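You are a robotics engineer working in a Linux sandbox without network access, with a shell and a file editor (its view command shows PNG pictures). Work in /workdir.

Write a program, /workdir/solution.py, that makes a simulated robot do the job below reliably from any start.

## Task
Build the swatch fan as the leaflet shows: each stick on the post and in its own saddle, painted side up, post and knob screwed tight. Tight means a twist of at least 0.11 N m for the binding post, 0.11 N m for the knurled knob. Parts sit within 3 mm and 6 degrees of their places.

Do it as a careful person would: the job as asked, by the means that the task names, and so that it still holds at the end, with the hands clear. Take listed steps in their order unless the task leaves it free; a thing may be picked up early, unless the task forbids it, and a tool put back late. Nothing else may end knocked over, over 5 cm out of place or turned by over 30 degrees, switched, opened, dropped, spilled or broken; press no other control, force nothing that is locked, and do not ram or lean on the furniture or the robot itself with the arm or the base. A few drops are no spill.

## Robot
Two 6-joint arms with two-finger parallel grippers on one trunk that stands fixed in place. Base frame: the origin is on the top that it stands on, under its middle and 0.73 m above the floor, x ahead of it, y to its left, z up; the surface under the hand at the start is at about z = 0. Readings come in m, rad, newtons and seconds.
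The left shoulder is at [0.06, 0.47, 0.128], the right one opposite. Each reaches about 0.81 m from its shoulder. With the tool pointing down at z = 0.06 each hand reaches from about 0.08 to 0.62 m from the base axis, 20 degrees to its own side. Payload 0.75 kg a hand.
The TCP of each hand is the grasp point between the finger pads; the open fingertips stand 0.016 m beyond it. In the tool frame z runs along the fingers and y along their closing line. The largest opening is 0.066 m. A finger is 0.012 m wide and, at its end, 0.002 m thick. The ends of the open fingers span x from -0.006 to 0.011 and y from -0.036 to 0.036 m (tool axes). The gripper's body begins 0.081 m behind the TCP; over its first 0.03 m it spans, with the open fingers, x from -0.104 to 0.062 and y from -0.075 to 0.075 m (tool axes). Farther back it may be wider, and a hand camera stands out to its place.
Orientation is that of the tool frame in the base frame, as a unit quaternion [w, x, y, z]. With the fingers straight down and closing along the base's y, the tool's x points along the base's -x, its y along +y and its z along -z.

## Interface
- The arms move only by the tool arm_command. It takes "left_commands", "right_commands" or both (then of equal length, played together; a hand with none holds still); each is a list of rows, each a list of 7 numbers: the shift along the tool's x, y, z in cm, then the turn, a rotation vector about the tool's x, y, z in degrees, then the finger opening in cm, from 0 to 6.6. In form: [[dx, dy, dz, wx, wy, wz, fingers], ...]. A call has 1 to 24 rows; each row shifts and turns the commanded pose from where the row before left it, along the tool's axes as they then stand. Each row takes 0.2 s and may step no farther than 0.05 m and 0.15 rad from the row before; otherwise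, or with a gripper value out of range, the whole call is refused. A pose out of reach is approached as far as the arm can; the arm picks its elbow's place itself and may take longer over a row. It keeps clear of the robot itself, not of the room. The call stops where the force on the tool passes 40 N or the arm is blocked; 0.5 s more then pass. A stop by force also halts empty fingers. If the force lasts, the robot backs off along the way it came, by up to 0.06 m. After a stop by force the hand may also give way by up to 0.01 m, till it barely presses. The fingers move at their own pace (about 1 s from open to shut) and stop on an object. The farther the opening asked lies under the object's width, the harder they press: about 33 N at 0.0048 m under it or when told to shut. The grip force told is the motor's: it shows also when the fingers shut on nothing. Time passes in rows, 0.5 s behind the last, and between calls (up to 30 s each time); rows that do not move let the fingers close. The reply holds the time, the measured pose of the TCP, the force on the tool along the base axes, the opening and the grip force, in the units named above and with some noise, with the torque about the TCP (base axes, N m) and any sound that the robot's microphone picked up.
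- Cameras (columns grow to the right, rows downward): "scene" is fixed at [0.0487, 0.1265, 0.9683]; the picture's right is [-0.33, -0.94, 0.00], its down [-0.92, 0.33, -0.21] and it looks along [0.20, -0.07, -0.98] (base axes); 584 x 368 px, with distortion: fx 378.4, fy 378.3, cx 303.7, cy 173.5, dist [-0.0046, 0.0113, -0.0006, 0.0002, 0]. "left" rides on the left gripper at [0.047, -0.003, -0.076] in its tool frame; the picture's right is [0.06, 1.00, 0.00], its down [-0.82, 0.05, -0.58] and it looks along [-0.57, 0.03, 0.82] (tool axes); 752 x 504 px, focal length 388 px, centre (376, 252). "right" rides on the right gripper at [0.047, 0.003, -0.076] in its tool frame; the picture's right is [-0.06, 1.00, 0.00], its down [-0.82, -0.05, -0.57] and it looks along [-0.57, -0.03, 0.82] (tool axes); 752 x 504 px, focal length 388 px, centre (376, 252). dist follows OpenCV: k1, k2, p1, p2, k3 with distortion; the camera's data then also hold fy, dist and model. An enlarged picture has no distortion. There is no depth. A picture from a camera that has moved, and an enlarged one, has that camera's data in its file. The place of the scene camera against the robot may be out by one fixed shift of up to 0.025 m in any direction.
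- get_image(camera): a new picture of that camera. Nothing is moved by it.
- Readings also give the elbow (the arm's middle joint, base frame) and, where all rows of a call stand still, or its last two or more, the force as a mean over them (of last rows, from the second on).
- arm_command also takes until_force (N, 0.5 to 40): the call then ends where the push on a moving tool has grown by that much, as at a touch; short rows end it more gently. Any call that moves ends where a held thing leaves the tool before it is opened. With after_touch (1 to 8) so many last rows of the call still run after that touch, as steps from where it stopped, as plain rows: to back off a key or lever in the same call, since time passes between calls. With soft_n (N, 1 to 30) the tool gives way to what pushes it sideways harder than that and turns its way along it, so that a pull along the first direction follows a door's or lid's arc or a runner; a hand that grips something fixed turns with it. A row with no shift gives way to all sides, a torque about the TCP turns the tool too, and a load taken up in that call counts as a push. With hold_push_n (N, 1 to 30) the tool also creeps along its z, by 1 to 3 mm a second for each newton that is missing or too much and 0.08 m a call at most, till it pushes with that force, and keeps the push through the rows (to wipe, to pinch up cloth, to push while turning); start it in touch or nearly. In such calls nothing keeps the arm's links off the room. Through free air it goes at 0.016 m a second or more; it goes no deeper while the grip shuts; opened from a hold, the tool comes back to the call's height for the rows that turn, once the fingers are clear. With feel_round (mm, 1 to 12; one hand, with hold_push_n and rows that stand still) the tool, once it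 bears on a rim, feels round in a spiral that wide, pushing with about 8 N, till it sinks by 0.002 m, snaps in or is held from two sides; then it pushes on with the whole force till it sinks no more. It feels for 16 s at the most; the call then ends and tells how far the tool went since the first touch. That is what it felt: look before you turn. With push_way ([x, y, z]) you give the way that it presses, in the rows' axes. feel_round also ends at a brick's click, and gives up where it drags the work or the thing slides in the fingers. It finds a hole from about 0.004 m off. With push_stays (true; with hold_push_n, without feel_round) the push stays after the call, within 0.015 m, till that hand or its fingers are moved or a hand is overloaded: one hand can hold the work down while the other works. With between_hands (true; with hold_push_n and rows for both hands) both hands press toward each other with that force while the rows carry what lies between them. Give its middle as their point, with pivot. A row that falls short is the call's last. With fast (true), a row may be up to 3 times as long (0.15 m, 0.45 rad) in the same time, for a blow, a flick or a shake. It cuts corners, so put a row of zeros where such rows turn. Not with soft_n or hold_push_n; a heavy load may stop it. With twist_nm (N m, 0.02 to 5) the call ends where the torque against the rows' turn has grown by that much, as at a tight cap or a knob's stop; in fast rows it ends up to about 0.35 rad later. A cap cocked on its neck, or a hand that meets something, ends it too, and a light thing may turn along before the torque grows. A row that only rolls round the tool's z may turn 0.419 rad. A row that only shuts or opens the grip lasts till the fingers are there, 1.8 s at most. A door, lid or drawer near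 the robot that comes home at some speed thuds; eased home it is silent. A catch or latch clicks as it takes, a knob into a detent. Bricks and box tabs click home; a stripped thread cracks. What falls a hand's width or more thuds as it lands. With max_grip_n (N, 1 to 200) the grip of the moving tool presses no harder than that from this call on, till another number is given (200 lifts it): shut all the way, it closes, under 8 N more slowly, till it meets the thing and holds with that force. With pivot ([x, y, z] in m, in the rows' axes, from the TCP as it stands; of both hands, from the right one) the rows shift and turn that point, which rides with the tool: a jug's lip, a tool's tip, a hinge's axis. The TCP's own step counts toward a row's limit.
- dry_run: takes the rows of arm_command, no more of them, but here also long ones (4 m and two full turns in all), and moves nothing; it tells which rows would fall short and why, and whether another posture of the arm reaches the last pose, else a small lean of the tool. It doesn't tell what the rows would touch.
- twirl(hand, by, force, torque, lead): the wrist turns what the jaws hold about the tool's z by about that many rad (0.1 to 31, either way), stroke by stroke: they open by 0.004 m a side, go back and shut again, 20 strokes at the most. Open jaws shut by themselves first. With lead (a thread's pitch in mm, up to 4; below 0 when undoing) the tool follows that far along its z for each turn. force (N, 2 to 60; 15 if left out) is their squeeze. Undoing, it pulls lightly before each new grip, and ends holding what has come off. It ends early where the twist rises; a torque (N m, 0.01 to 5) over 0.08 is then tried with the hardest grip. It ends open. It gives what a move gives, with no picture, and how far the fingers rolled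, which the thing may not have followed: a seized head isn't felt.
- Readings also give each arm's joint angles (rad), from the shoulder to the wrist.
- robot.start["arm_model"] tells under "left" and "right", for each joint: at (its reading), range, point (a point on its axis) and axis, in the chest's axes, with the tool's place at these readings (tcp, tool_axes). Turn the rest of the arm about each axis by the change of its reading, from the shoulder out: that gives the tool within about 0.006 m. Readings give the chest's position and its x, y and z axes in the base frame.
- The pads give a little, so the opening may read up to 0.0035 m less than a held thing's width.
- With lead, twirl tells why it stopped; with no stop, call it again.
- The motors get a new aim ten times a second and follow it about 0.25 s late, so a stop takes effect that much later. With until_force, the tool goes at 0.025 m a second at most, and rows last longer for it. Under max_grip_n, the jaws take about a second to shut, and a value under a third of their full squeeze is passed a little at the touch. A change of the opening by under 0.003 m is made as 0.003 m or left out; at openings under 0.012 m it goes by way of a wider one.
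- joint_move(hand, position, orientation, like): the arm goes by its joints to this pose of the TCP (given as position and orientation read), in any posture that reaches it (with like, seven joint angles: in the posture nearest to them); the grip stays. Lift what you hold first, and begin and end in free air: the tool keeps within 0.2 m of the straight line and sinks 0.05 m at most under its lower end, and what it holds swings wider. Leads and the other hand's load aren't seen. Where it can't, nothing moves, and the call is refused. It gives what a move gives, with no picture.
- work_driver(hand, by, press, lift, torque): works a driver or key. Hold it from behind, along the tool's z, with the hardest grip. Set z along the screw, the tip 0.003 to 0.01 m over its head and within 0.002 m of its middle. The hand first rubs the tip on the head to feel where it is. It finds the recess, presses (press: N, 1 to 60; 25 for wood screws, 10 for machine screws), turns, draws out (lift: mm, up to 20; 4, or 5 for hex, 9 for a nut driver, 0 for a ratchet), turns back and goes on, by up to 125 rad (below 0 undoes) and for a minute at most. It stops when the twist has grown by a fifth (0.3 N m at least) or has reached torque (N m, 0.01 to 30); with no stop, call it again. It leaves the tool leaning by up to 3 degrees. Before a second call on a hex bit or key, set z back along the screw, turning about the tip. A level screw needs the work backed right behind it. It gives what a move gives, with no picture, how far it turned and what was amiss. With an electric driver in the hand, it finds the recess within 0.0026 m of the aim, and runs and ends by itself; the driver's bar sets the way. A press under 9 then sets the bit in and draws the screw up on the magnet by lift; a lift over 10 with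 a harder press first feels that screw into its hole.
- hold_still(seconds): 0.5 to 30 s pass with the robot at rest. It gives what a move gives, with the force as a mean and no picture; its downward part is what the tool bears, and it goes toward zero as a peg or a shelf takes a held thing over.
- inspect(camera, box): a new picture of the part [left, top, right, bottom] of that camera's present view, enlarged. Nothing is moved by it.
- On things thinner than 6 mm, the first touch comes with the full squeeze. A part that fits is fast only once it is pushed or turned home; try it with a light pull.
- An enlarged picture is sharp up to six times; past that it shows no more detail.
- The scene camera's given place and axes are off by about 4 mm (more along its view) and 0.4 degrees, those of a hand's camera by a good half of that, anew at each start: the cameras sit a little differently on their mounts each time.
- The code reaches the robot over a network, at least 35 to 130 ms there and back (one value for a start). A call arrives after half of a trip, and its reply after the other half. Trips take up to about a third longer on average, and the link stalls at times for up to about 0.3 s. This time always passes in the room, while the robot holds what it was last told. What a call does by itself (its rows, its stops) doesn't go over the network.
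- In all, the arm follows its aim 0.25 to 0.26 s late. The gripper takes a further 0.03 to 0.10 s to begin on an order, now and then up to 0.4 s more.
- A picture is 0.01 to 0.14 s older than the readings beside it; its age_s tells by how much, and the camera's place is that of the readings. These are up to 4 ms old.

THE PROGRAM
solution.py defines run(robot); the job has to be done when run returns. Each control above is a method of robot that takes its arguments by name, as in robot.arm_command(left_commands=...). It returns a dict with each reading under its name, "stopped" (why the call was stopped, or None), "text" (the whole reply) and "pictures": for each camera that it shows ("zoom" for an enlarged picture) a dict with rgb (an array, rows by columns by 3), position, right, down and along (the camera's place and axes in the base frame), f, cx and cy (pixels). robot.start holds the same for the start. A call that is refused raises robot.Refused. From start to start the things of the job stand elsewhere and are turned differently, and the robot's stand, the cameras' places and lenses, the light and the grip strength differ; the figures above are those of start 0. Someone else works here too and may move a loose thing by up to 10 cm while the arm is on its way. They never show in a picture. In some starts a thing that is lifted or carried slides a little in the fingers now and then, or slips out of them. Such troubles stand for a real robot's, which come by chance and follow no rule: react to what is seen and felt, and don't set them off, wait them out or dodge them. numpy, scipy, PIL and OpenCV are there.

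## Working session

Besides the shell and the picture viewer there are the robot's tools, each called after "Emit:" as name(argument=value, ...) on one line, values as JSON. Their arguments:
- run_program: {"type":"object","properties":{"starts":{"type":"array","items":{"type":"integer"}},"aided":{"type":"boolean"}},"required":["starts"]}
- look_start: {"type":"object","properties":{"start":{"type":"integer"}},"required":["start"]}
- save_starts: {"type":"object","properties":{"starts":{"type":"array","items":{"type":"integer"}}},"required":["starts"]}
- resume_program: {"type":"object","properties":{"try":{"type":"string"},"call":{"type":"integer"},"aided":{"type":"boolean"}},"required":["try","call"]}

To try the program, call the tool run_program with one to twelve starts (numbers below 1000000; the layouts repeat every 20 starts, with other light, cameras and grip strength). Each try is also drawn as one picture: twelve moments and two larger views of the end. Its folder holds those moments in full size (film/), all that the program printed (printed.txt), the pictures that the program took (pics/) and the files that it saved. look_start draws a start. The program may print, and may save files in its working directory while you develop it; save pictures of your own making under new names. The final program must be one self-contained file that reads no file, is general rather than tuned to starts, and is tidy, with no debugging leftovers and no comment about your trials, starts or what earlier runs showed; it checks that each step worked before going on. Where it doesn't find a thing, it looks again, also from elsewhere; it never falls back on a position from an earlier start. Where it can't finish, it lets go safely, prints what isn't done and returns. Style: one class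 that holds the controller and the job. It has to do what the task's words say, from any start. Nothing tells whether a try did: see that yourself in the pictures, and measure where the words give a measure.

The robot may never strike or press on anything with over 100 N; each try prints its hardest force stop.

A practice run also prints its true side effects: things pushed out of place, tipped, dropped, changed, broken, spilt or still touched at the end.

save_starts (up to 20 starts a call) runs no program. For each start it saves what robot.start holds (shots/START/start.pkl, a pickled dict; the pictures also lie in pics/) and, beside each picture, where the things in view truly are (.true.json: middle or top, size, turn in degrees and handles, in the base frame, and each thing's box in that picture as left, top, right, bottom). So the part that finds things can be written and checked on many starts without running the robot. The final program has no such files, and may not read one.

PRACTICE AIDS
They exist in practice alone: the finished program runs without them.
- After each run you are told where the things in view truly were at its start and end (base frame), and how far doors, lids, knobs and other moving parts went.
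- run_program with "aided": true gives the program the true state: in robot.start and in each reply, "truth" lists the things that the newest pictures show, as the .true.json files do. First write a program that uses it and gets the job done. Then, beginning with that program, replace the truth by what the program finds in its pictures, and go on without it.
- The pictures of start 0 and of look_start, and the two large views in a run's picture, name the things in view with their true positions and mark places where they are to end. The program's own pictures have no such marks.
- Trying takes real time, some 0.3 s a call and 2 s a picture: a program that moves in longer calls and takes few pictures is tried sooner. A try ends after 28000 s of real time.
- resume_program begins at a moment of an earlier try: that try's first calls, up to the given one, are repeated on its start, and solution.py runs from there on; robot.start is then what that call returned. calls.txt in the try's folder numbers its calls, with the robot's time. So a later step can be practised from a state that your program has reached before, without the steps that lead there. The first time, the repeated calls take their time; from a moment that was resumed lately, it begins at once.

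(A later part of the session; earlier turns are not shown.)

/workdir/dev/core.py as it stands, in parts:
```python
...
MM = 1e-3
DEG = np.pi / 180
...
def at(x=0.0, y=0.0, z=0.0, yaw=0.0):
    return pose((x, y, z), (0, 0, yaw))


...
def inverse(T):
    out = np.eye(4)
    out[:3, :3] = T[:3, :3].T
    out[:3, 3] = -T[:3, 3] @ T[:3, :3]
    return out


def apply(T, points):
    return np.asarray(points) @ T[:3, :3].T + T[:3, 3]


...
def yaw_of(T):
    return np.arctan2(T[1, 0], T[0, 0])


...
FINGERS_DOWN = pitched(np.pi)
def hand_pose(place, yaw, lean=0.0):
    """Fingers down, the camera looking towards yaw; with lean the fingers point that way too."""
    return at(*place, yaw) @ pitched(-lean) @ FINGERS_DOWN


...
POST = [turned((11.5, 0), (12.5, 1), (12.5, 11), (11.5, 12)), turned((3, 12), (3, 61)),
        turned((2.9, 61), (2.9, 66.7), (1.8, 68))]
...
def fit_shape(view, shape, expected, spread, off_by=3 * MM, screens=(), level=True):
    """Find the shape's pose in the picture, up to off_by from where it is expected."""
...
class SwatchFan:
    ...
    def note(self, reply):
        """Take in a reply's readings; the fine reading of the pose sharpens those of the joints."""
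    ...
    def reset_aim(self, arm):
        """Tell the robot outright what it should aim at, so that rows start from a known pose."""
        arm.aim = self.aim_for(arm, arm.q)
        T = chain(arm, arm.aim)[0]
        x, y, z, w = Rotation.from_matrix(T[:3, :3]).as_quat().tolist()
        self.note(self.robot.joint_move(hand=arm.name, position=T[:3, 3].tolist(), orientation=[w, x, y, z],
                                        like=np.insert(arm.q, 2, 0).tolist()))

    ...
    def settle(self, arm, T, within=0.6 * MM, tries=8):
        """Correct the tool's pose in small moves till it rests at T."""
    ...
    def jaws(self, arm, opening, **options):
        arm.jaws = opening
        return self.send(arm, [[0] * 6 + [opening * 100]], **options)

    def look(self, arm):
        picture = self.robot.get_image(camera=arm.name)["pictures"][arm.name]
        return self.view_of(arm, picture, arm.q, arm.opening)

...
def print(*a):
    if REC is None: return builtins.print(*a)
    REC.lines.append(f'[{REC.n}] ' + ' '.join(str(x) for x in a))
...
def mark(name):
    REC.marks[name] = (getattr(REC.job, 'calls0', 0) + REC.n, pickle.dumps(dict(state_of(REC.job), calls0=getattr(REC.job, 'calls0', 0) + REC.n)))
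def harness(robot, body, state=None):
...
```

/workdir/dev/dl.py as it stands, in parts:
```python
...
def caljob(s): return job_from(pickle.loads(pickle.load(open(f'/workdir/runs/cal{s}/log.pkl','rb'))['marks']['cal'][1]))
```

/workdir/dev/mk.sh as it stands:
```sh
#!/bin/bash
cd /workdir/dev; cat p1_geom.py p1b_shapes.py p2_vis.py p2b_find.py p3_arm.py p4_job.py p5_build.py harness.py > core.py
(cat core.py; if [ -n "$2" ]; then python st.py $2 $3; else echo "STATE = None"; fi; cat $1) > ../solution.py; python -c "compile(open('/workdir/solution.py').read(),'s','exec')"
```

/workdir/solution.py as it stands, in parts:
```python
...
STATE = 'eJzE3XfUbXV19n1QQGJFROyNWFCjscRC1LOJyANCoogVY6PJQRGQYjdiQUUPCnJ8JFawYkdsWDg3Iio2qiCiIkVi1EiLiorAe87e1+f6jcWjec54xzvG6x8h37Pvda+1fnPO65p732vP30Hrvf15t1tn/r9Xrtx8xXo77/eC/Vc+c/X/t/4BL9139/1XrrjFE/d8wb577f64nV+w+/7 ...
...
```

```bash
cd /workdir/dev && cat p5_build.py harness.py e7.py e8.py dl.py sf.py cl.py tx.py
```

```text
    # -------------------------------------------------------------- what is where

    def fan_shape(self):
        """The stand with all that has been built on it."""
        return STAND + [solid for name in self.built for solid in placed(*FAN[name])]

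    def columns(self, without=None):
        """Upright cylinders (x, y, top, radius) round the robot's feet, the fan and the loose parts."""
        columns = [(0, 0, 1, 0.048), (*apply(self.stand, (0.02, 0, 0))[:2], PLATE_TOP, 0.05)]
        columns += [(*arm.points[0, :2], *size) for arm in self.arms for size in ((0.05, 0.115), (0.25, 0.07))]
        columns += [(*apply(self.stand @ saddle, (0.078, 0, 0.007)), 0.01) for saddle in SADDLES]
        lying = {name: part.T for name, part in self.loose.items() if name != without}
        for name, T in {**lying, **{name: self.stand @ FAN[name][1] for name in self.built}}.items():
            if name in NAILS:
                columns += [(*point, 0.007) for point in axis_of(T @ at(z=5 * MM))]
            elif name == "post" and name in lying and self.loose[name].shape is LYING_POST:
                columns += [(*apply(T, (x * MM, 0, z * MM)), r * MM) for x, z, r in ((6, 26, 14), (35, 12, 10), (58, 8, 10))]
            else:
                columns.append((*apply(T, (0, 0, 0.068 if name == "post" else 0.014)), 0.013))
        return np.array(columns)

    def find_stand(self, views):
        """Check that the stand is where it was, and search for it if it is not."""
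        sight = confirm(views, self.fan_shape(), self.stand, 8 * MM)
        if sight.score < 0.45:
            guesses = scan(table_map(views, PLATE_TOP, 4 * MM), STAND[:1], np.arange(0, 360, 6) * DEG, 8)
            sight = max([sight] + [confirm(views, self.fan_shape(), T, 15 * MM) for T in guesses], key=lambda s: s.score)
        if sight.score > 0.4 and norm(local_step(self.stand, sight.T) * (1, 1, 0, 0, 0, 0.1)) > 4 * MM:
            self.stand = at(*sight.T[:2, 3], 0, yaw_of(sight.T))

    def take_stock(self, views):
        """Find the stand, the parts that are still loose, and whatever else takes up room on the table."""
        self.find_stand(views)
        wanted = [name for name in FAN if name not in self.built]
        self.loose = {}
        plan = table_map(views, 11 * MM, 2 * MM)
        self.loose = find_sticks(views, [name for name in wanted if name in NAILS], self.columns()[:, :3])
        self.loose.update(find_small_parts(plan, views, wanted, self.columns()[:, :3]))
        known = self.columns()
        self.marks = plan.points[::2, ::2, :2][plan.odd[::2, ::2] > 0.2]
        crowded = plan.points[::6, ::6, :2][cv2.GaussianBlur(plan.odd, (0, 0), 5)[::6, ::6] > 0.2]
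        self.clutter = crowded[(norm(crowded[:, None] - known[:, :2]) - known[:, 3]).min(1) > 28 * MM]
        for part in self.loose.values():  #D
            part.views = []  #D
        print('stock', {n: (p.T[:3, 3] * 1e3).round().tolist() + [round(yaw_of(p.T) / DEG), round(float(p.score), 2)] for n, p in self.loose.items()})  #D

    def survey(self, shift=(0, 0)):
        """Look over the whole table again."""
        views = []
        for arm in self.arms:
            self.park(self.arms[arm is self.arms[0]])
            self.rise(arm)
            for q in self.survey_poses(arm, shift):
                self.travel(arm, q)
                views.append(self.look(arm))
        self.take_stock(views)

    # -------------------------------------------------------------- choosing how to take a part

    def merit(self, arm, T, opening, columns):
        """How well the arm can work at T and just above it (larger is better), or None if it cannot."""
        room = room_for_hand(T, opening, columns)
        q = posture_for(arm, T) if room > 0 else None
        raised = None if q is None else posture_for(arm, at(z=HOVER) @ T, q)
        if raised is None:
            return None
        if len(self.clutter):
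            room = min(room, 0.02 + room_for_hand(T, opening, np.c_[self.clutter, np.tile((0.12, 0), (len(self.clutter), 1))]))
        ease = np.array([raised[2] - STRAIGHTEST_ELBOW, abs(q[4]) - 15 * DEG, *np.minimum(q - arm.limits[:, 0], arm.limits[:, 1] - q)])
        return min(room / MM, 20) - np.maximum(12 - ease / DEG, 0).sum() - 0.5 * abs(q[5]) - self.chance.uniform(0, 1)

    def best_of(self, arm, poses, grip, opening, columns):
        merits = [(self.merit(arm, T @ grip, opening, columns), k) for k, T in enumerate(poses)]
        merit, k = max([pair for pair in merits if pair[0] is not None], default=(-np.inf, 0))
        return merit, poses[k]

    def plan(self, name, grips, places, opening, round_part=False):
        """The best arm, grip (with its drawback) and place for moving this part, or None."""
        part, columns = self.loose[name], self.columns(without=name)
        sources = [part.T @ at(yaw=yaw * DEG) for yaw in (range(0, 360, 15) if round_part else [0])]
        best = SimpleNamespace(merit=-np.inf)
        for arm in self.arms:
            for drawback, grip in grips:
                taking, source = self.best_of(arm, sources, grip, opening, columns)
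                if taking + 20 - drawback > best.merit:
                    putting, place = self.best_of(arm, places, grip, opening, columns[columns[:, 2] != self.post_top()])
                    if taking + putting - drawback > best.merit:
                        best = SimpleNamespace(merit=taking + putting - drawback, arm=arm, grip=grip, place=place,
                                               source=source, name=name, opening=opening)
        print('plan', name, best.merit > -np.inf and (best.arm.name, round(best.merit, 1), 'lean', round(np.arccos(-best.grip[2, 2]) / DEG), 'place', (best.place[:3, 3] * 1e3).round(), round(yaw_of(best.place @ best.grip @ FINGERS_DOWN) / DEG), 'from', round(yaw_of(best.source @ best.grip @ FINGERS_DOWN) / DEG)))  #D
        return best if best.merit > -np.inf else None

    def post_top(self):
        return PLATE_TOP + 0.068

    def free_spots(self, name, room, count=6):
        """Places on the bare table, well apart, from which a part can be brought upright to the stand."""
        columns, spots = self.columns(without=name), []
        arms = [arm for arm in self.arms if posture_for(arm, self.stand @ hand_pose((0, 0, 0.11), 0)) is not None]
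        grid = [apply(self.stand, (x, y, 0)) for x in np.arange(-0.16, 0.2, 0.015) for y in np.arange(-0.25, 0.26, 0.015)]
        gaps = [min(gap(point, self.marks), (norm(columns[:, :2] - point[:2]) - columns[:, 3]).min()) for point in grid]
        for k in np.argsort([norm(point - self.stand[:3, 3]) / 10 - min(g, room + 0.02) for point, g in zip(grid, gaps)]):
            apart = all(norm(grid[k] - T[:3, 3]) > 0.04 for T in spots)
            if len(spots) < count and apart and gaps[k] > room and any(
                    posture_for(arm, hand_pose(grid[k] + (0, 0, 0.08), 0)) is not None for arm in arms):
                spots.append(pose(grid[k]))
        return spots

    # -------------------------------------------------------------- taking and putting down

    def locate(self, arm, name, T, off_by):
        """Look at a loose part that is expected at T, and give its pose."""
        shape = self.loose[name].shape
        view = self.look(arm)
        turns = (0, -6, 6, -12, 12) if shape is LYING_POST else (0,)
        fit = max((fit_shape(view, shape, T @ at(yaw=turn * DEG), level(5 * MM, 4 * MM, 4 * DEG), off_by) for turn in turns),
                  key=lambda fit: fit.score)
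        print(' locate', name, round(fit.score, 2), fit.count, local_step(T, fit.T) / U6, fit.doubt / U6)  #D
        if fit.score < 0.4:
            raise Setback(f"the {name} is not where it was")
        return fit.T

    def take(self, plan, width, force):
        """Pick the part up as planned; gives its pose in the tool frame."""
        arm, name, T = plan.arm, plan.name, plan.source
        self.go(arm, at(z=HOVER) @ T @ plan.grip)
        T = self.locate(arm, name, T, 12 * MM)
        if name in NAILS:
            self.jaws(arm, plan.opening)
            self.line(arm, at(z=12 * MM) @ T @ plan.grip)
        else:
            self.line(arm, at(z=20 * MM) @ T @ plan.grip)
            T = self.locate(arm, name, T, 3 * MM)
            self.jaws(arm, plan.opening)
        grip = T @ plan.grip
        if name not in NAILS:
            self.line(arm, at(z=7 * MM) @ grip)
            self.touch_down(arm, at(z=-9 * MM) @ grip)
            lift = lowest_corner(plan.grip) - lowest_corner(arm.hand) + 0 * MM
            grip[2, 3] = arm.hand[2, 3] + lowest_corner(plan.grip)
            print(' table at', round(lowest_corner(arm.hand) * 1e3, 1), 'seen', round(T[2, 3] * 1e3, 1))  #D
            T[2, 3] = lowest_corner(arm.hand)
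        self.line(arm, grip, pace=0.01)
        self.settle(arm, grip, 1.0 * MM)
        self.jaws(arm, 0, max_grip_n=force)
        print(' gripped', name, arm.opening, arm.squeeze, base_step(grip, arm.hand) / U6)  #D
        if not width - 4 * MM < arm.opening < width + 2 * MM:
            raise Setback(f"the {name} is not between the fingers")
        held = inverse(arm.hand) @ T
        held[:3, 3] -= (0, apply(held, plan.grip[:3, 3])[1], 0)
        self.line(arm, at(z=25 * MM) @ arm.hand, pace=0.01)
        return held

    def set_down(self, plan, held):
        """Put the held part on the table at the planned place and draw back."""
        arm = plan.arm
        grip = plan.place @ inverse(held)
        self.go(arm, at(z=15 * MM) @ grip)
        self.touch_down(arm, at(z=-8 * MM) @ grip)
        print(' set down', base_step(grip, arm.hand) / U6)  #D
        rest = arm.hand @ held
        self.jaws(arm, plan.opening)
        self.jaws(arm, 50 * MM)
        self.line(arm, at(z=0.02) @ arm.hand @ at(z=-0.03))
        self.rise(arm)
        self.jaws(arm, OPEN)
        return rest

    def stand_post_up(self):
        """Turn the lying post upright on a free spot, by gripping it with a lean and setting it down with another."""
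        def grip(lean):
            T = hand_pose((45 * MM, 0, 0), 0, lean * DEG) @ inverse(FINGERTIP)
            return at(z=0.8 * MM - lowest_corner(T)) @ T

        upright = [spot @ at(z=1 * MM, yaw=yaw * DEG) @ pitched(6 * DEG) @ inverse(LYING)
                   for spot in self.free_spots("post", 28 * MM) for yaw in range(0, 360, 20)]
        plan = self.plan("post", [(0, grip(-35)), (3, grip(-28))], upright, 24 * MM)
        if plan and plan.merit > 15:
            rest = self.set_down(plan, self.take(plan, 6 * MM, 30)) @ LYING
            self.loose["post"] = SimpleNamespace(shape=POST, T=at(*rest[:2, 3]))
            return
        raise Setback("no way to stand the post up")

    # -------------------------------------------------------------- building

    def sight(self, arm, name, stand, held, off_by):
        """Find both the fan and the held part in one picture; gives their poses, the part's in the tool frame."""
        view, shape = self.look(arm), FAN[name][0]
        part = fit_shape(view, shape, arm.hand @ held, [2 * MM, 0.7 * MM, 2 * MM, 2 * DEG, 4 * DEG, 1.5 * DEG], 4 * MM,
                         level=False)
        fan = fit_shape(view, self.fan_shape(), stand, [4 * MM] * 3 + [0.4 * DEG] * 2 + [2 * DEG], off_by,
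                        screens=placed(shape, part.T))
        print(' sight', name, 'part', round(part.score, 2), part.count, local_step(arm.hand @ held, part.T) / U6, 'fan', round(fan.score, 2), fan.count, local_step(stand, fan.T) / U6)  #D
        REC.log[-1]['fits'] = [(name, part.T), (list(self.built), fan.T)]  #D
        if fan.score < 0.35:
            raise Setback("the stand is not where it was")
        if part.score < 0.3:
            raise Setback(f"the {name} has shifted in the fingers")
        return fan.T, inverse(arm.hand) @ part.T


# ======================= development harness =======================
import pickle, time, base64, zlib, traceback, builtins
np.set_printoptions(precision=2, suppress=True, linewidth=200)
class Rec:
    def __init__(s, robot):
        s.r = robot; s.start = robot.start; s.Refused = robot.Refused; s.log = []; s.tag = ''; s.truth = {}; s.job = None; s.n = 0
        s.last = robot.start; s.lines = []
    def __getattr__(s, name):
        def call(**k):
            r = getattr(s.r, name)(**k); s.n += 1
            e = {a: b for a, b in r.items() if a != 'pictures'}
            e['pictures'] = {c: dict(p, rgb=None, png=cv2.imencode('.png', p['rgb'])[1]) for c, p in r.get('pictures', {}).items()}
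            if 'left_position' in r: s.last = r
            st = {a.name: dict(q=a.q, aim=a.aim, opening=a.opening, faults=a.faults, mount=a.mount) for a in s.job.arms} if s.job else None
            s.log.append(dict(name=name, args=k, reply=e, tag=s.tag, state=st, n=s.n))
            return r
        return call
    def save(s, **extra):
        st = {a: b for a, b in s.start.items()}
        pickle.dump(dict(start=st, log=s.log, **extra), open('log.pkl', 'wb'))
        open('out.txt', 'w').write('\n'.join(s.lines))
REC = None
U6 = np.repeat([MM, DEG], 3)
def print(*a):
    if REC is None: return builtins.print(*a)
    REC.lines.append(f'[{REC.n}] ' + ' '.join(str(x) for x in a))
def state_of(job):
    st = {k: v for k, v in vars(job).items() if k not in ('robot', 'survey', 'sightings')}
    if 'loose' in st: st['loose'] = {n: SimpleNamespace(T=p.T, shape='lying' if p.shape is LYING_POST else n) for n, p in st['loose'].items()}
    return st
def job_from(st, robot=None):
    job = SwatchFan.__new__(SwatchFan); vars(job).update(st); job.robot = robot
    job.loose = {n: SimpleNamespace(T=p.T, shape=LYING_POST if p.shape == 'lying' else FAN[n][0]) for n, p in job.loose.items()}
    return job
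def mark(name):
    REC.marks[name] = (getattr(REC.job, 'calls0', 0) + REC.n, pickle.dumps(dict(state_of(REC.job), calls0=getattr(REC.job, 'calls0', 0) + REC.n)))
def harness(robot, body, state=None):
    global REC
    REC = rec = Rec(robot); t = time.process_time(); rec.marks = {}
    if state is None: job = SwatchFan(rec)
    else:
        job = job_from(pickle.loads(zlib.decompress(base64.b64decode(state))), rec)
    rec.job = job
    try: body(job, rec)
    except Exception: builtins.print(traceback.format_exc()[-900:]); print(traceback.format_exc())
    finally:
        builtins.print('calls', rec.n, 'cpu', round(time.process_time() - t))
        rec.save(state=state_of(job), marks=rec.marks)
def zoom(job, arm, X, half):
    hand = true_pose(arm, arm.q); v = SimpleNamespace(camera=hand @ arm.mount, focal=387.9, centre=np.array([376, 252.]))
    u, w = project(v, X); hv = half * 504 / 752; u = np.clip(u, half, 752 - half); w = np.clip(w, hv, 504 - hv)
    p = job.robot.inspect(camera=arm.name, box=[int(u - half), int(w - hv), int(u + half), int(w + hv)])['pictures']['zoom']
    return job.view_of(arm, p, arm.q, arm.opening)
def aim_at(arm, X, yaw, lean, dist, row=0.0, roll=0):
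    T = hand_pose((0, 0, 0), yaw * DEG, lean * DEG) @ pose(turn=(roll * DEG, 0, 0)); C = T @ arm.mount
    s = C[:3, :3] @ (0, row, 1); T[:3, 3] += np.array(X) - C[:3, 3] - s / norm(s) * dist
    return T
def body(job, rec):
    rec.tag='post'
    grip=hand_pose((0,0,17.6*MM),0)
    places=[job.stand@at(z=0.02,yaw=y*DEG) for y in range(-90,91,15)]
    plan=job.plan('post',[(0,grip)],places,0.04,True); arm=plan.arm
    held=job.take(plan,25*MM,20)
    turn=inverse(job.stand)@plan.place; stand=job.stand
    job.go(arm,stand@at(z=0.012)@turn@inverse(held))
    stand,held=job.sight(arm,'post',stand,held,8*MM)
    for k in range(2):
        T=stand@at(z=0.003)@turn@inverse(held); job.line(arm,T); job.settle(arm,T)
        stand,held=job.sight(arm,'post',stand,held,3*MM); print('miss',local_step(stand@turn,arm.hand@held)/U6)
    job.touch_down(arm,stand@at(z=-0.010)@turn@inverse(held))
    stand,held=job.sight(arm,'post',stand,held,3*MM); print('miss',local_step(stand@turn,arm.hand@held)/U6)
    job.tmp=dict(stand=stand,held=held,arm=arm.name); mark('on')
    r=job.note(rec.twirl(hand=arm.name,by=6.3,lead=1.0,force=15,torque=0.16)); print(r['text'][:1500].split('truth')[0]); job.look(arm)
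def run(robot): harness(robot, body, STATE)
def tr(rec,name):
    return [(t['centre'],t['yaw'],t['tilt'],t['foot_top_z']) for t in rec.log[-1]['reply'].get('truth',[]) if name in t['name']]
def roll(job,arm,to,step=0.3,**o):
    n=int(abs(arm.aim[5]-to)/step)+1; d=(arm.aim[5]-to)/n; arm.aim=np.r_[arm.aim[:5],to]
    r=job.note(job.robot.arm_command(**{arm.name+'_commands':[[0,0,0,0,0,float(d/DEG),arm.jaws*100]]*n},**o))
    print('  roll',round(arm.q[5],3),r['stopped'],r['left_ft_torque'],r['left_ft_force'],arm.opening,[l for l in r['text'].split('\n') if not l.startswith(('left','right','time','chest','truth'))])
    if r['stopped']: job.reset_aim(arm)
def body(job, rec):
    rec.tag='post'; arm=job.arms[0]; stand=job.tmp['stand']; z0=arm.hand[2,3]; print(arm.q,(arm.hand[:3,3]-stand[:3,3])*1e3)
    for k in range(8):
        roll(job,arm,-2.6,twist_nm=0.15); print('   at',(arm.hand[:3,3]-stand[:3,3])*1e3)
        job.look(arm); print(tr(rec,'post'),tr(rec,'stand'))
        job.jaws(arm,0.036); roll(job,arm,2.6,0.41)
        v=job.look(arm); f=fit_shape(v,POST,at(*stand[:2,3],stand[2,3]+0.014,yaw_of(arm.hand)),[3*MM,3*MM,3*MM,1*DEG,1*DEG,.1*DEG],4*MM)
        print('   post',round(f.score,2),(f.T[:3,3]-stand[:3,3])*1e3,tr(rec,'post'))
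        T=hand_pose(f.T[:3,3]+(0,0,0.019),yaw_of(arm.hand@FINGERS_DOWN)); job.settle(arm,T,1*MM); job.jaws(arm,0,max_grip_n=15); mark(f's{k}')
def run(robot): harness(robot, body, STATE)
from core import *
import pickle,sys,time
np.set_printoptions(precision=2,suppress=True,linewidth=200)
U=np.repeat([MM,DEG],3)
def load(run): return pickle.load(open(f'/workdir/runs/{run}/log.pkl','rb'))
def views(d,tag=None,final=True,name=None):
    out=[]; arms={a.name:a for a in d['state']['arms']}; truth=None
    for e in d['log']:
        for c,p in e['reply']['pictures'].items():
            if (tag is None or e['tag']==tag or (callable(tag) and tag(e['tag']))) and e['args'].get('camera') in arms and name in(None,e['name']):
                p=dict(p,rgb=cv2.imdecode(p['png'],1)); h=e['args']['camera']; st=e['state'][h]
                v=SwatchFan.view_of(arms[h],p,st['q'],st['opening']); v.e=e; v.arm=arms[h]; v.hand=true_pose(arms[h],st['q']); v.n=e['n']; out.append(v)
    return out
def mont(ims,cols,sc=1,out='/workdir/tmp/m.png'):
    ims=[cv2.resize(i,None,fx=sc,fy=sc,interpolation=cv2.INTER_AREA if sc<1 else cv2.INTER_CUBIC) if sc!=1 else i for i in ims]
    h=max(i.shape[0] for i in ims); w=max(i.shape[1] for i in ims); rows=(len(ims)+cols-1)//cols
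    M=np.zeros((rows*h,cols*w,3),np.uint8)
    for k,i in enumerate(ims):
        if i.ndim==2: i=np.dstack([i]*3)
        M[k//cols*h:k//cols*h+i.shape[0],k%cols*w:k%cols*w+i.shape[1]]=i
    cv2.imwrite(out,M[...,::-1])
def draw(v,items,sc=1,gamma=1,crop=None,text=None):
    im=cv2.resize((255*(v.rgb/255.)**gamma).astype(np.uint8),None,fx=sc,fy=sc,interpolation=cv2.INTER_CUBIC); allp=[]
    for (shape,T),col in zip(items,[(255,0,0),(0,200,0),(0,80,255),(255,0,255)]*9):
        pp=norm(T[:3,3]-v.camera[:3,3])/v.focal
        P=apply(T,visible_edges(shape,apply(inverse(T),v.camera[:3,3]),pp*3/sc)[0]); uv=project(v,P); uv=uv[in_sight(v,uv)]; uv=((uv+.5)*sc).astype(int); im[uv[:,1],uv[:,0]]=col; allp.append(uv)
    if crop:
        uv=allp[0] if len(allp[0]) else np.array([[376,252]]); c=(uv.min(0)+uv.max(0))//2; w,h=crop; x=int(np.clip(c[0]-w//2,0,max(0,im.shape[1]-w))); y=int(np.clip(c[1]-h//2,0,max(0,im.shape[0]-h))); im=im[y:y+h,x:x+w].copy()
    if text: cv2.putText(im,str(text),(4,14),0,.5,(255,0,0),1)
    return im
def truth(d):
    out={}
    for t in d['start'].get('truth',[]): out.setdefault(t['name'],[]).append(t)
    return out
CAL={s:(f'010_start{s}' if s in(0,8) else f'014_start{s}' if s<7 else f'017_start{s}') for s in range(20)}
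def all_truth(d):
    T={}
    for e in [dict(reply=d['start'])]+d['log']:
        for t in e['reply'].get('truth',[]) or []: T.setdefault(t['name'],{}).setdefault(tuple(np.round(t['centre'],3)),t)
    return {k:list(v.values()) for k,v in T.items()}
def caljob(s): return job_from(pickle.loads(pickle.load(open(f'/workdir/runs/cal{s}/log.pkl','rb'))['marks']['cal'][1]))
# sf.py run cols scale ns|- [box]: pictures with their fits drawn
from dl import *
d=load(sys.argv[1]); ns=sys.argv[4].split(',') if len(sys.argv)>4 and sys.argv[4]!='-' else None
box=eval(sys.argv[5]) if len(sys.argv)>5 else (0,0,752,504); ims=[]
for v in views(d):
    if ns is None or str(v.n) in ns or v.e['tag'] in ns:
        items=[((STAND+[s for n in k for s in placed(*FAN[n])]) if isinstance(k,list) else LYING_POST if k=='lying' else FAN[k][0],T) for k,T in v.e.get('fits',[])]
        sc=max(1,int(float(sys.argv[3]))); im=draw(v,items,sc,0.8)[box[1]*sc:box[3]*sc,box[0]*sc:box[2]*sc].copy(); cv2.putText(im,f"{v.n} {v.e['tag']}",(4,22),0,.7,(255,0,0),2); ims.append(im)
mont(ims,int(sys.argv[2]),min(1,float(sys.argv[3])))
from dl import *
d=load(sys.argv[1]); a,b=int(sys.argv[2]),int(sys.argv[3])
for e in d['log'][a-1:b]:
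    r=e['reply']
    if 'time' not in r: continue
    h=e['args'].get('hand') or ('left' if 'left_commands' in e['args'] else 'right')
    o={k:v for k,v in e['args'].items() if 'commands' not in k and k not in('hand','like','position','orientation')}; n=len(e['args'].get(h+'_commands',[]))
    print(e['n'],e['name'][:5],h[0],n,o,r['time'],(np.array(r[h+'_position'])*1e3).round(1),r[h+'_ft_force'],r[h+'_opening'],r[h+'_finger_force'],r['stopped'],[l for l in r['text'].split('\n') if not l.startswith(('left','right','time','chest','truth'))][:3])
from dl import *
d=load(sys.argv[1])
for e in d['log']:
    if e['name'] in sys.argv[2].split(',') or str(e['n']) in sys.argv[2].split(','):
        r=e['reply']; print(e['n'],{k:v for k,v in e['args'].items() if 'commands' not in k},{k:v for k,v in r.items() if not k.startswith(('left','right','chest','truth','pictures','text'))},[l for l in r['text'].split('\n') if not l.startswith(('left','right','time','chest','truth','fingers','strokes'))])
        if len(sys.argv)>3: print([t for t in r.get('truth',[]) if sys.argv[3] in t['name']])
```

View /workdir/start0/pics/000_scene.png

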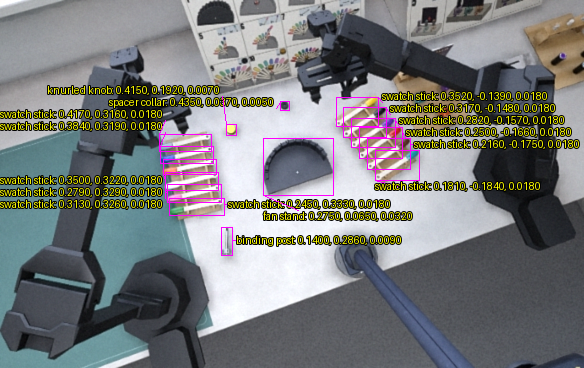

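```bash
cd /workdir/dev && ls ../runs ../runs/021_start0 && cat ../runs/021_start0/out.txt | cut -c1-330 && cat st.py && python - <<'E'
from dl import *
F=[];M=[]
for s in range(20):
    j=caljob(s)
    for a in j.arms: F.append(a.faults)
F=np.array(F)
print('mean',(F.mean(0)*1e3).reshape(4,6)); print('sd',(F.std(0)*1e3).reshape(4,6))
E
```

```text
../runs:
002_start1
003_start0
004_start0
005_start0
006_start0
006_start1
007_start0
008_start0
009_start0
009_start1
009_start8
010_start0
010_start8
011_start0
012_start0
013_start0
014_start1
014_start2
014_start3
014_start4
014_start5
014_start6
015_start0
016_start0
017_start10
017_start11
017_start12
017_start13
017_start14
017_start15
017_start16
017_start17
017_start18
017_start19
017_start7
017_start9
018_start0
019_start0
020_start0
021_start0
cal0
cal1
cal10
cal11
cal12
cal13
cal14
cal15
cal16
cal17
cal18
cal19
cal2
cal3
cal4
cal5
cal6
cal7
cal8
cal9

../runs/021_start0:
calls.txt
film
film.png
log.pkl
out.txt
pics
printed.txt
solution.py
[0] [ 1.16  0.43  1.62 -0.01  1.06 -0.12] [ 0.14 -0.05 35.05]
[1]   roll -2.587 None [-0.24, 0.02, 0.15] [-1.2, 3.2, -4.1] 0.0243 []
[1]    at [ 0.39 -2.82 34.15]
[2] [([0.245, 0.065, 0.049], -39.0, 0, [0.015, 0.083])] [([0.275, 0.065, 0.032], -90.0, 0, [0.0, 0.064])]
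[4]   roll 2.589 None [0.1, 0.07, -0.06] [2.4, -2.9, -0.9] 0.0365 []
[5]    post 0.53 [-0.78 -2.13 13.75] [([0.245, 0.065, 0.049], -39.0, 0, [0.015, 0.083])]
[10]   roll -2.586 None [0.17, 0.08, 0.15] [-1.2, 2.8, 3.7] 0.0243 []
[10]    at [ 1.25 -3.23 32.82]
[11] [([0.245, 0.065, 0.048], 25.0, 0, [0.014, 0.082])] [([0.275, 0.065, 0.032], -90.0, 0, [0.0, 0.064])]
[13]   roll 2.588 None [-0.08, -0.07, -0.15] [0.7, -0.1, 0.7] 0.0365 []
[14]    post 0.58 [-0.69 -2.89 14.53] [([0.245, 0.065, 0.048], 25.0, 0, [0.014, 0.082])]
[17]   roll -2.581 None [-0.14, -0.1, 0.1] [0.3, 0.0, -1.6] 0.0243 []
[17]    at [ 0.7  -2.79 32.86]
[18] [([0.244, 0.066, 0.047], 90.0, 0, [0.013, 0.081])] [([0.274, 0.065, 0.032], -90.0, 0, [0.0, 0.064])]
[20]   roll 2.595 None [-0.13, 0.01, -0.03] [0.1, 2.7, -3.9] 0.0365 []
[21]    post 0.58 [-1.59 -2.34 13.69] [([0.244, 0.066, 0.047], 90.0, 0, [0.013, 0.081])]
[25]   roll -2.588 None [-0.05, -0.13, 0.08] [-1.4, 2.5, 0.5] 0.0243 []
[25]    at [-0.14 -2.36 32.38]
[26] [([0.244, 0.066, 0.046], 153.0, 0, [0.013, 0.08])] [([0.274, 0.065, 0.032], -91.0, 0, [0.0, 0.064])]
[28]   roll 2.597 None [0.06, 0.09, -0.04] [0.1, -0.2, -2.3] 0.0353 []
[29]    post 0.58 [-2.02 -2.43 13.02] [([0.244, 0.066, 0.046], 153.0, 0, [0.013, 0.08])]
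[33]   roll -2.573 None [0.03, -0.01, 0.18] [-2.7, 2.1, 0.0] 0.0247 []
[33]    at [ 0.36 -2.92 32.3 ]
[34] [([0.244, 0.065, 0.046], 42.0, 0, [0.012, 0.08])] [([0.274, 0.065, 0.032], -90.0, 0, [0.0, 0.064])]
[36]   roll 2.606 None [-0.1, 0.02, -0.02] [0.2, 1.6, -0.7] 0.0353 []
[37]    post 0.57 [-2.28 -2.82 12.57] [([0.244, 0.065, 0.046], 42.0, 0, [0.012, 0.08])]
[41]   roll 0.688 stopped in row 7 (left hand): the held thing left the tool; the commanded pose is now the measured one [-0.07, 0.05, 0.01] [1.3, -1.4, 2.4] 0.0 ['stopped in row 7 (left hand): the held thing left the tool; the commanded pose is now the measured one']
[42]    at [-10.47  -0.9   32.91]
[43] [([0.25, 0.056, 0.046], 45.0, 0, [0.012, 0.08])] [([0.28, 0.057, 0.032], -87.0, 0, [0.0, 0.064])]
[45]   roll 2.586 None [-0.13, 0.21, -0.25] [0.9, -9.7, -0.9] 0.0361 []
[46]    post 0.6 [ 3.8  -1.18 12.8 ] [([0.25, 0.067, 0.046], 45.0, 0, [0.012, 0.08])]
[52]   roll 1.033 stopped in row 6 (left hand): the held thing left the tool; the commanded pose is now the measured one [0.11, 0.03, -0.09] [0.7, -2.3, 1.4] 0.0 ['stopped in row 6 (left hand): the held thing left the tool; the commanded pose is now the measured one']
[53]    at [-7.23 -1.1  33.04]
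[54] [([0.255, 0.062, 0.046], 46.0, 0, [0.012, 0.08])] [([0.285, 0.062, 0.032], -88.0, 0, [0.0, 0.064])]
[56]   roll 2.58 None [0.11, 0.19, -0.31] [1.8, -8.1, -1.4] 0.0365 []
[57]    post 0.17 [ 2.39 -0.32 14.66] [([0.255, 0.069, 0.046], 44.0, 0, [0.012, 0.08])]
[67]   roll -2.587 None [-0.04, -0.04, 0.16] [-0.7, -1.4, 0.8] 0.0 []
[67]    at [ 6.69 -3.05 34.49]
[68] [([0.238, 0.074, 0.046], 45.0, 0, [0.012, 0.08])] [([0.268, 0.074, 0.032], -90.0, 0, [0.0, 0.064])]
[70]   roll 2.588 None [0.07, 0.1, -0.02] [-2.5, 2.9, 0.5] 0.0361 []
[71]    post 0.25 [-3.1  -4.98 14.68] [([0.242, 0.058, 0.047], -80.0, 0, [0.013, 0.081])]
"""st.py run [mark] -> prints STATE line"""
import sys,pickle,zlib,base64
d=pickle.load(open(f'/workdir/runs/{sys.argv[1]}/log.pkl','rb'))
if len(sys.argv)>2: n,s=d['marks'][sys.argv[2]]
else: n,s=len(d['log']),pickle.dumps(d['state'])
sys.stderr.write(f'call {n}\n')
print('STATE =',repr(base64.b64encode(zlib.compress(s)).decode()))
mean [[ 2.3  -0.6  -3.15 -6.98  1.78 -0.65]
 [-0.    0.24  0.16 -1.44  4.61 -0.  ]
 [ 0.    0.    0.31  0.07  2.75 -0.  ]
 [ 0.75  0.01 -0.91  0.42 -0.85 -0.3 ]]
sd [[17.89  6.77 10.46 49.08 27.16 46.16]
 [ 0.    0.35  2.17  3.26  2.48  0.  ]
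 [ 0.12  0.91  0.59  2.03  3.71  0.74]
 [ 0.2   0.39  0.48  2.37  2.47  2.17]]
```

```bash
cd /workdir/dev && cat > e9.py <<'E'
def tr(rec,name):
    return [(t['centre'],t['yaw'],t['foot_top_z'][0]) for t in rec.log[-1]['reply'].get('truth',[]) if name in t['name']]
def roll(job,arm,by,n=1,still=0,**o):
    arm.aim=np.r_[arm.aim[:5],arm.aim[5]-by]
    r=job.note(job.robot.arm_command(**{arm.name+'_commands':[[0,0,0,0,0,float(by/n/DEG),arm.jaws*100]]*n+[[0]*6+[arm.jaws*100]]*still},**o))
    print('  roll',by,'q',round(arm.q[5],4),'lag',round((arm.q[5]-arm.aim[5])*1e3,1),r['stopped'],r['left_ft_torque'],r['left_ft_force'],arm.opening,arm.squeeze,r['time'])
    if r['stopped']: job.reset_aim(arm)
    return r['stopped']
def body(job, rec):
    rec.tag='post'; arm=job.arms[0]; stand=job.tmp['stand']
    job.jaws(arm,0.036)
    for k in range(2):
        v=job.look(arm); f=fit_shape(v,POST,at(*stand[:2,3],stand[2,3]+0.013,yaw_of(arm.hand)),[3*MM,3*MM,3*MM,1*DEG,1*DEG,.1*DEG],4*MM)
        print('   post',round(f.score,2),apply(inverse(arm.hand),f.T[:3,3])*1e3,tr(rec,'post'))
        T=hand_pose(f.T[:3,3]+(0,0,0.0176),yaw_of(arm.hand@FINGERS_DOWN)); job.settle(arm,T,0.7*MM)
    for k in range(4): roll(job,arm,0.02,1,3)
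    job.jaws(arm,0,max_grip_n=200); job.look(arm); print(tr(rec,'post'),tr(rec,'stand'))
    for k in range(3): roll(job,arm,0.02,1,3)
    for k in range(40):
        roll(job,arm,0.08,1,3)
        if arm.q[5]-arm.aim[5]>0.018: break
    job.look(arm); print(tr(rec,'post'),tr(rec,'stand')); mark('seat')
    for k in range(18):
        roll(job,arm,0.02,1,3)
        if k%3==2: job.look(arm); print(tr(rec,'post'),tr(rec,'stand'))
def run(robot): harness(robot, body, STATE)
E
./mk.sh e9.py 021_start0 s3
```

```text
call 166
```

Emit:
resume_program(try="021_start0", call=166, aided=true)

```text
start 0: the program ran to its end; ended at 335 s after 70 calls; force stops 0; side effects: fan post is still touched; picture: runs/022_start0/film.png
truly, at the start (base frame, m): swatch stick middle [0.25, -0.166, 0.018], turned -74.0 degrees; swatch stick middle [0.35, 0.322, 0.018], turned 83.0 degrees; swatch stick middle [0.352, -0.139, 0.018], turned -74.0 degrees; swatch stick middle [0.245, 0.333, 0.018], turned 83.0 degrees; swatch stick middle [0.181, -0.184, 0.018], turned -76.0 degrees; swatch stick middle [0.384, 0.319, 0.018], turned 84.0 degrees; swatch stick middle [0.282, -0.157, 0.018], turned -76.0 degrees; swatch stick middle [0.279, 0.329, 0.018], turned 84.0 degrees; swatch stick middle [0.216, -0.175, 0.018], turned -75.0 degrees; swatch stick middle [0.417, 0.316, 0.018], turned 85.0 degrees; swatch stick middle [0.313, 0.326, 0.018], turned 85.0 degrees; swatch stick middle [0.317, -0.148, 0.018], turned -75.0 degrees; spacer collar middle [0.435, 0.037, 0.005], turned -106.0 degrees; binding post middle [0.14, 0.286, 0.009], turned 63.0 degrees; knurled knob middle [0.415, 0.192, 0.007], turned 21.0 degrees; fan stand middle [0.275, 0.065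, 0.032], turned -90.0 degrees
truly, at the end (base frame, m): swatch stick middle [0.25, -0.166, 0.018], turned -74.0 degrees; swatch stick middle [0.35, 0.322, 0.018], turned 83.0 degrees; swatch stick middle [0.352, -0.139, 0.018], turned -74.0 degrees; swatch stick middle [0.181, -0.184, 0.018], turned -76.0 degrees; swatch stick middle [0.384, 0.319, 0.018], turned 84.0 degrees; swatch stick middle [0.282, -0.157, 0.018], turned -76.0 degrees; swatch stick middle [0.279, 0.329, 0.018], turned 84.0 degrees; swatch stick middle [0.216, -0.175, 0.018], turned -75.0 degrees; swatch stick middle [0.417, 0.316, 0.018], turned 85.0 degrees; swatch stick middle [0.313, 0.326, 0.018], turned 85.0 degrees; swatch stick middle [0.317, -0.148, 0.018], turned -75.0 degrees; spacer collar middle [0.435, 0.037, 0.005], turned -106.0 degrees; binding post middle [0.244, 0.065, 0.046], turned 31.0 degrees; knurled knob middle [0.415, 0.192, 0.007], turned 21.0 degrees; fan stand middle [0.274, 0.065, 0.032], turned -91.0 degrees; stick rest middle [0.266, -0.159, 0.008], turned -75.0 degrees
calls 70 cpu 1
```

```bash
cd /workdir/dev && cat ../runs/022_start0/out.txt | cut -c1-200
```

```text
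[2]    post 0.59 [-0.7   0.24 20.66] [([0.244, 0.066, 0.046], 153.0, 0.013)]
[8]    post 0.56 [ 0.2  -0.   17.96] [([0.244, 0.066, 0.046], 153.0, 0.013)]
[9]   roll 0.02 q 2.5869 lag 8.2 None [0.11, 0.07, 0.11] [0.4, -3.0, 0.5] 0.0365 0.0 260.2
[10]   roll 0.02 q 2.5685 lag 9.9 None [0.11, 0.06, 0.12] [0.8, -2.8, 0.4] 0.0365 0.0 261.6
[11]   roll 0.02 q 2.5484 lag 9.8 None [0.13, 0.07, 0.1] [2.3, -5.1, -0.1] 0.0365 0.0 263.1
[12]   roll 0.02 q 2.524 lag 5.3 None [0.09, 0.06, 0.12] [1.3, -2.0, -0.1] 0.0365 0.1 264.5
[14] [([0.244, 0.066, 0.046], 154.0, 0.013)] [([0.274, 0.065, 0.032], -91.0, 0.0)]
[15]   roll 0.02 q 2.5119 lag 13.2 None [0.13, 0.06, 0.13] [0.6, -1.8, 1.3] 0.0239 33.3 267.2
[16]   roll 0.02 q 2.4902 lag 11.5 None [0.14, 0.06, 0.09] [1.6, -2.6, 0.3] 0.0239 33.2 268.6
[17]   roll 0.02 q 2.4678 lag 9.2 None [0.16, 0.07, 0.08] [0.8, -2.0, 1.3] 0.0239 33.4 270.0
[18]   roll 0.08 q 2.389 lag 10.3 None [0.11, 0.0, 0.09] [-0.3, -3.0, -0.2] 0.0239 32.8 271.4
[19]   roll 0.08 q 2.3094 lag 10.7 None [0.18, 0.05, 0.13] [0.8, -3.1, 0.8] 0.0239 33.4 272.8
[20]   roll 0.08 q 2.2287 lag 10.1 None [0.15, 0.05, 0.11] [0.9, -2.7, 1.0] 0.0239 32.3 274.2
[21]   roll 0.08 q 2.1503 lag 11.6 None [0.17, 0.01, 0.07] [0.1, -2.6, 2.5] 0.0239 33.0 275.6
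[22]   roll 0.08 q 2.0699 lag 11.2 None [0.15, 0.02, 0.07] [0.7, -2.6, 0.4] 0.0239 32.8 277.0
[23]   roll 0.08 q 1.9882 lag 9.5 None [0.17, 0.03, 0.1] [0.6, -2.7, 1.8] 0.0239 33.0 278.4
[24]   roll 0.08 q 1.9094 lag 10.8 None [0.14, 0.03, 0.12] [0.3, -2.4, 0.7] 0.0239 33.2 279.8
[25]   roll 0.08 q 1.8291 lag 10.4 None [0.15, 0.01, 0.08] [0.5, -2.4, -0.2] 0.0239 32.8 281.2
[26]   roll 0.08 q 1.7502 lag 11.5 None [0.13, 0.01, 0.08] [0.6, -2.0, 0.2] 0.0239 32.8 282.6
[27]   roll 0.08 q 1.6701 lag 11.4 None [0.15, 0.05, 0.11] [0.8, -3.2, 1.4] 0.0239 33.5 284.0
[28]   roll 0.08 q 1.5899 lag 11.2 None [0.16, 0.0, 0.14] [1.1, -1.8, 0.2] 0.0239 33.2 285.4
[29]   roll 0.08 q 1.5107 lag 12.1 None [0.15, 0.02, 0.1] [0.9, -1.8, 2.1] 0.0239 33.3 286.8
[30]   roll 0.08 q 1.4278 lag 9.2 None [0.09, 0.01, 0.1] [0.5, -2.3, -0.3] 0.0239 32.3 288.2
[31]   roll 0.08 q 1.3431 lag 4.4 None [-0.04, -0.09, 0.12] [-1.1, 1.4, 0.0] 0.0239 33.6 289.6
[32]   roll 0.08 q 1.2686 lag 10.0 None [0.03, -0.06, 0.07] [-0.8, 0.2, 1.0] 0.0239 32.5 291.0
[33]   roll 0.08 q 1.1897 lag 11.0 None [-0.11, -0.07, 0.13] [-1.0, 0.6, -0.2] 0.0239 32.8 292.4
[34]   roll 0.08 q 1.1099 lag 11.2 None [-0.02, -0.04, 0.1] [-1.5, 0.6, 0.6] 0.0239 33.2 293.8
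[35]   roll 0.08 q 1.0298 lag 11.1 None [-0.03, 0.06, 0.1] [-0.1, 0.2, 0.8] 0.0239 32.8 295.2
[36]   roll 0.08 q 0.9482 lag 9.5 None [-0.15, -0.12, 0.1] [-2.5, 4.2, -0.2] 0.0239 33.6 296.6
[37]   roll 0.08 q 0.8635 lag 4.9 None [-0.2, -0.05, -0.02] [-1.3, 4.9, -1.2] 0.0239 32.8 298.1
[38]   roll 0.08 q 0.7923 lag 13.6 None [-0.22, -0.04, 0.13] [-1.8, 3.7, 0.0] 0.0239 32.9 299.5
[39]   roll 0.08 q 0.7093 lag 10.6 None [-0.22, -0.07, 0.11] [-2.4, 4.3, 0.5] 0.0239 33.1 300.9
[40]   roll 0.08 q 0.63 lag 11.4 None [-0.2, -0.06, 0.15] [-2.5, 3.6, -0.7] 0.0239 32.7 302.3
[41]   roll 0.08 q 0.5497 lag 11.0 None [-0.13, -0.09, 0.23] [-2.5, 3.1, 0.1] 0.0239 32.7 303.7
[42]   roll 0.08 q 0.4714 lag 12.8 None [-0.11, -0.19, 0.26] [-2.2, 3.3, 0.4] 0.0239 32.9 305.1
[43]   roll 0.08 q 0.3943 lag 15.6 None [-0.08, -0.1, 0.31] [-1.7, 3.9, 0.5] 0.0239 32.8 306.5
[44]   roll 0.08 q 0.3141 lag 15.4 None [-0.09, -0.11, 0.24] [-0.1, 0.7, 0.0] 0.0239 33.0 307.9
[45]   roll 0.08 q 0.237 lag 18.4 None [0.13, 0.14, 0.44] [0.0, -1.5, 1.8] 0.0239 32.7 309.3
[46] [([0.244, 0.066, 0.046], 31.0, 0.012)] [([0.274, 0.065, 0.032], -91.0, 0.0)]
[47]   roll 0.02 q 0.2226 lag 23.9 None [-0.06, 0.11, 0.43] [-2.1, 2.3, 1.4] 0.0239 33.2 310.8
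[48]   roll 0.02 q 0.204 lag 25.3 None [-0.08, 0.05, 0.39] [-1.2, 2.4, 2.0] 0.0243 33.1 312.2
[49]   roll 0.02 q 0.1864 lag 27.7 None [0.02, 0.08, 0.47] [-0.4, 1.3, 2.9] 0.0243 32.5 313.6
[50] [([0.244, 0.066, 0.046], 31.0, 0.012)] [([0.274, 0.065, 0.032], -91.0, 0.0)]
[51]   roll 0.02 q 0.1637 lag 25.0 None [-0.08, 0.07, 0.42] [-0.9, 0.8, 2.0] 0.0239 32.9 315.1
[52]   roll 0.02 q 0.1404 lag 21.7 None [0.24, 0.03, 0.36] [-0.2, -1.6, 3.1] 0.0239 32.9 316.6
[53]   roll 0.02 q 0.1151 lag 16.4 None [0.29, -0.01, 0.28] [-0.5, -0.6, 4.1] 0.0239 32.9 318.0
[54] [([0.244, 0.066, 0.046], 31.0, 0.012)] [([0.274, 0.065, 0.032], -91.0, 0.0)]
[55]   roll 0.02 q 0.0976 lag 19.0 None [0.08, -0.03, 0.3] [-1.7, 1.9, 1.7] 0.0239 32.8 319.5
[56]   roll 0.02 q 0.0754 lag 16.7 None [0.15, -0.03, 0.33] [-2.0, 2.3, 3.0] 0.0239 32.8 320.9
[57]   roll 0.02 q 0.0609 lag 22.2 None [-0.02, -0.04, 0.34] [-3.1, 5.4, 1.5] 0.0239 32.9 322.3
[58] [([0.244, 0.066, 0.046], 31.0, 0.012)] [([0.274, 0.065, 0.032], -91.0, 0.0)]
[59]   roll 0.02 q 0.0401 lag 21.4 None [-0.11, -0.1, 0.32] [-4.4, 7.7, 1.6] 0.0239 33.4 323.8
[60]   roll 0.02 q 0.0169 lag 18.3 None [-0.09, -0.11, 0.36] [-3.8, 7.7, 2.0] 0.0239 33.4 325.2
[61]   roll 0.02 q -0.0031 lag 18.2 None [-0.06, -0.1, 0.33] [-3.9, 7.6, 1.8] 0.0239 33.3 326.6
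[62] [([0.244, 0.066, 0.046], 31.0, 0.012)] [([0.274, 0.065, 0.032], -91.0, 0.0)]
[63]   roll 0.02 q -0.0316 lag 9.7 None [-0.06, -0.06, 0.2] [-4.2, 7.4, 2.0] 0.0236 32.8 328.2
[64]   roll 0.02 q -0.0468 lag 14.5 None [-0.13, -0.04, 0.22] [-4.3, 11.7, 0.9] 0.0236 33.4 329.6
[65]   roll 0.02 q -0.0576 lag 23.7 None [0.4, 0.09, 0.27] [-0.2, 1.1, 5.7] 0.0236 32.8 331.0
[66] [([0.244, 0.065, 0.046], 31.0, 0.012)] [([0.274, 0.065, 0.032], -91.0, 0.0)]
[67]   roll 0.02 q -0.0788 lag 22.6 None [0.42, 0.12, 0.31] [-1.1, 2.1, 7.9] 0.0236 32.6 332.5
[68]   roll 0.02 q -0.1084 lag 12.9 None [0.2, -0.11, 0.16] [-2.9, 6.2, 4.1] 0.0232 32.9 333.9
[69]   roll 0.02 q -0.1258 lag 15.5 None [0.39, 0.09, 0.24] [0.2, 0.8, 5.8] 0.0232 32.9 335.3
[70] [([0.244, 0.065, 0.046], 31.0, 0.012)] [([0.274, 0.065, 0.032], -91.0, 0.0)]
```

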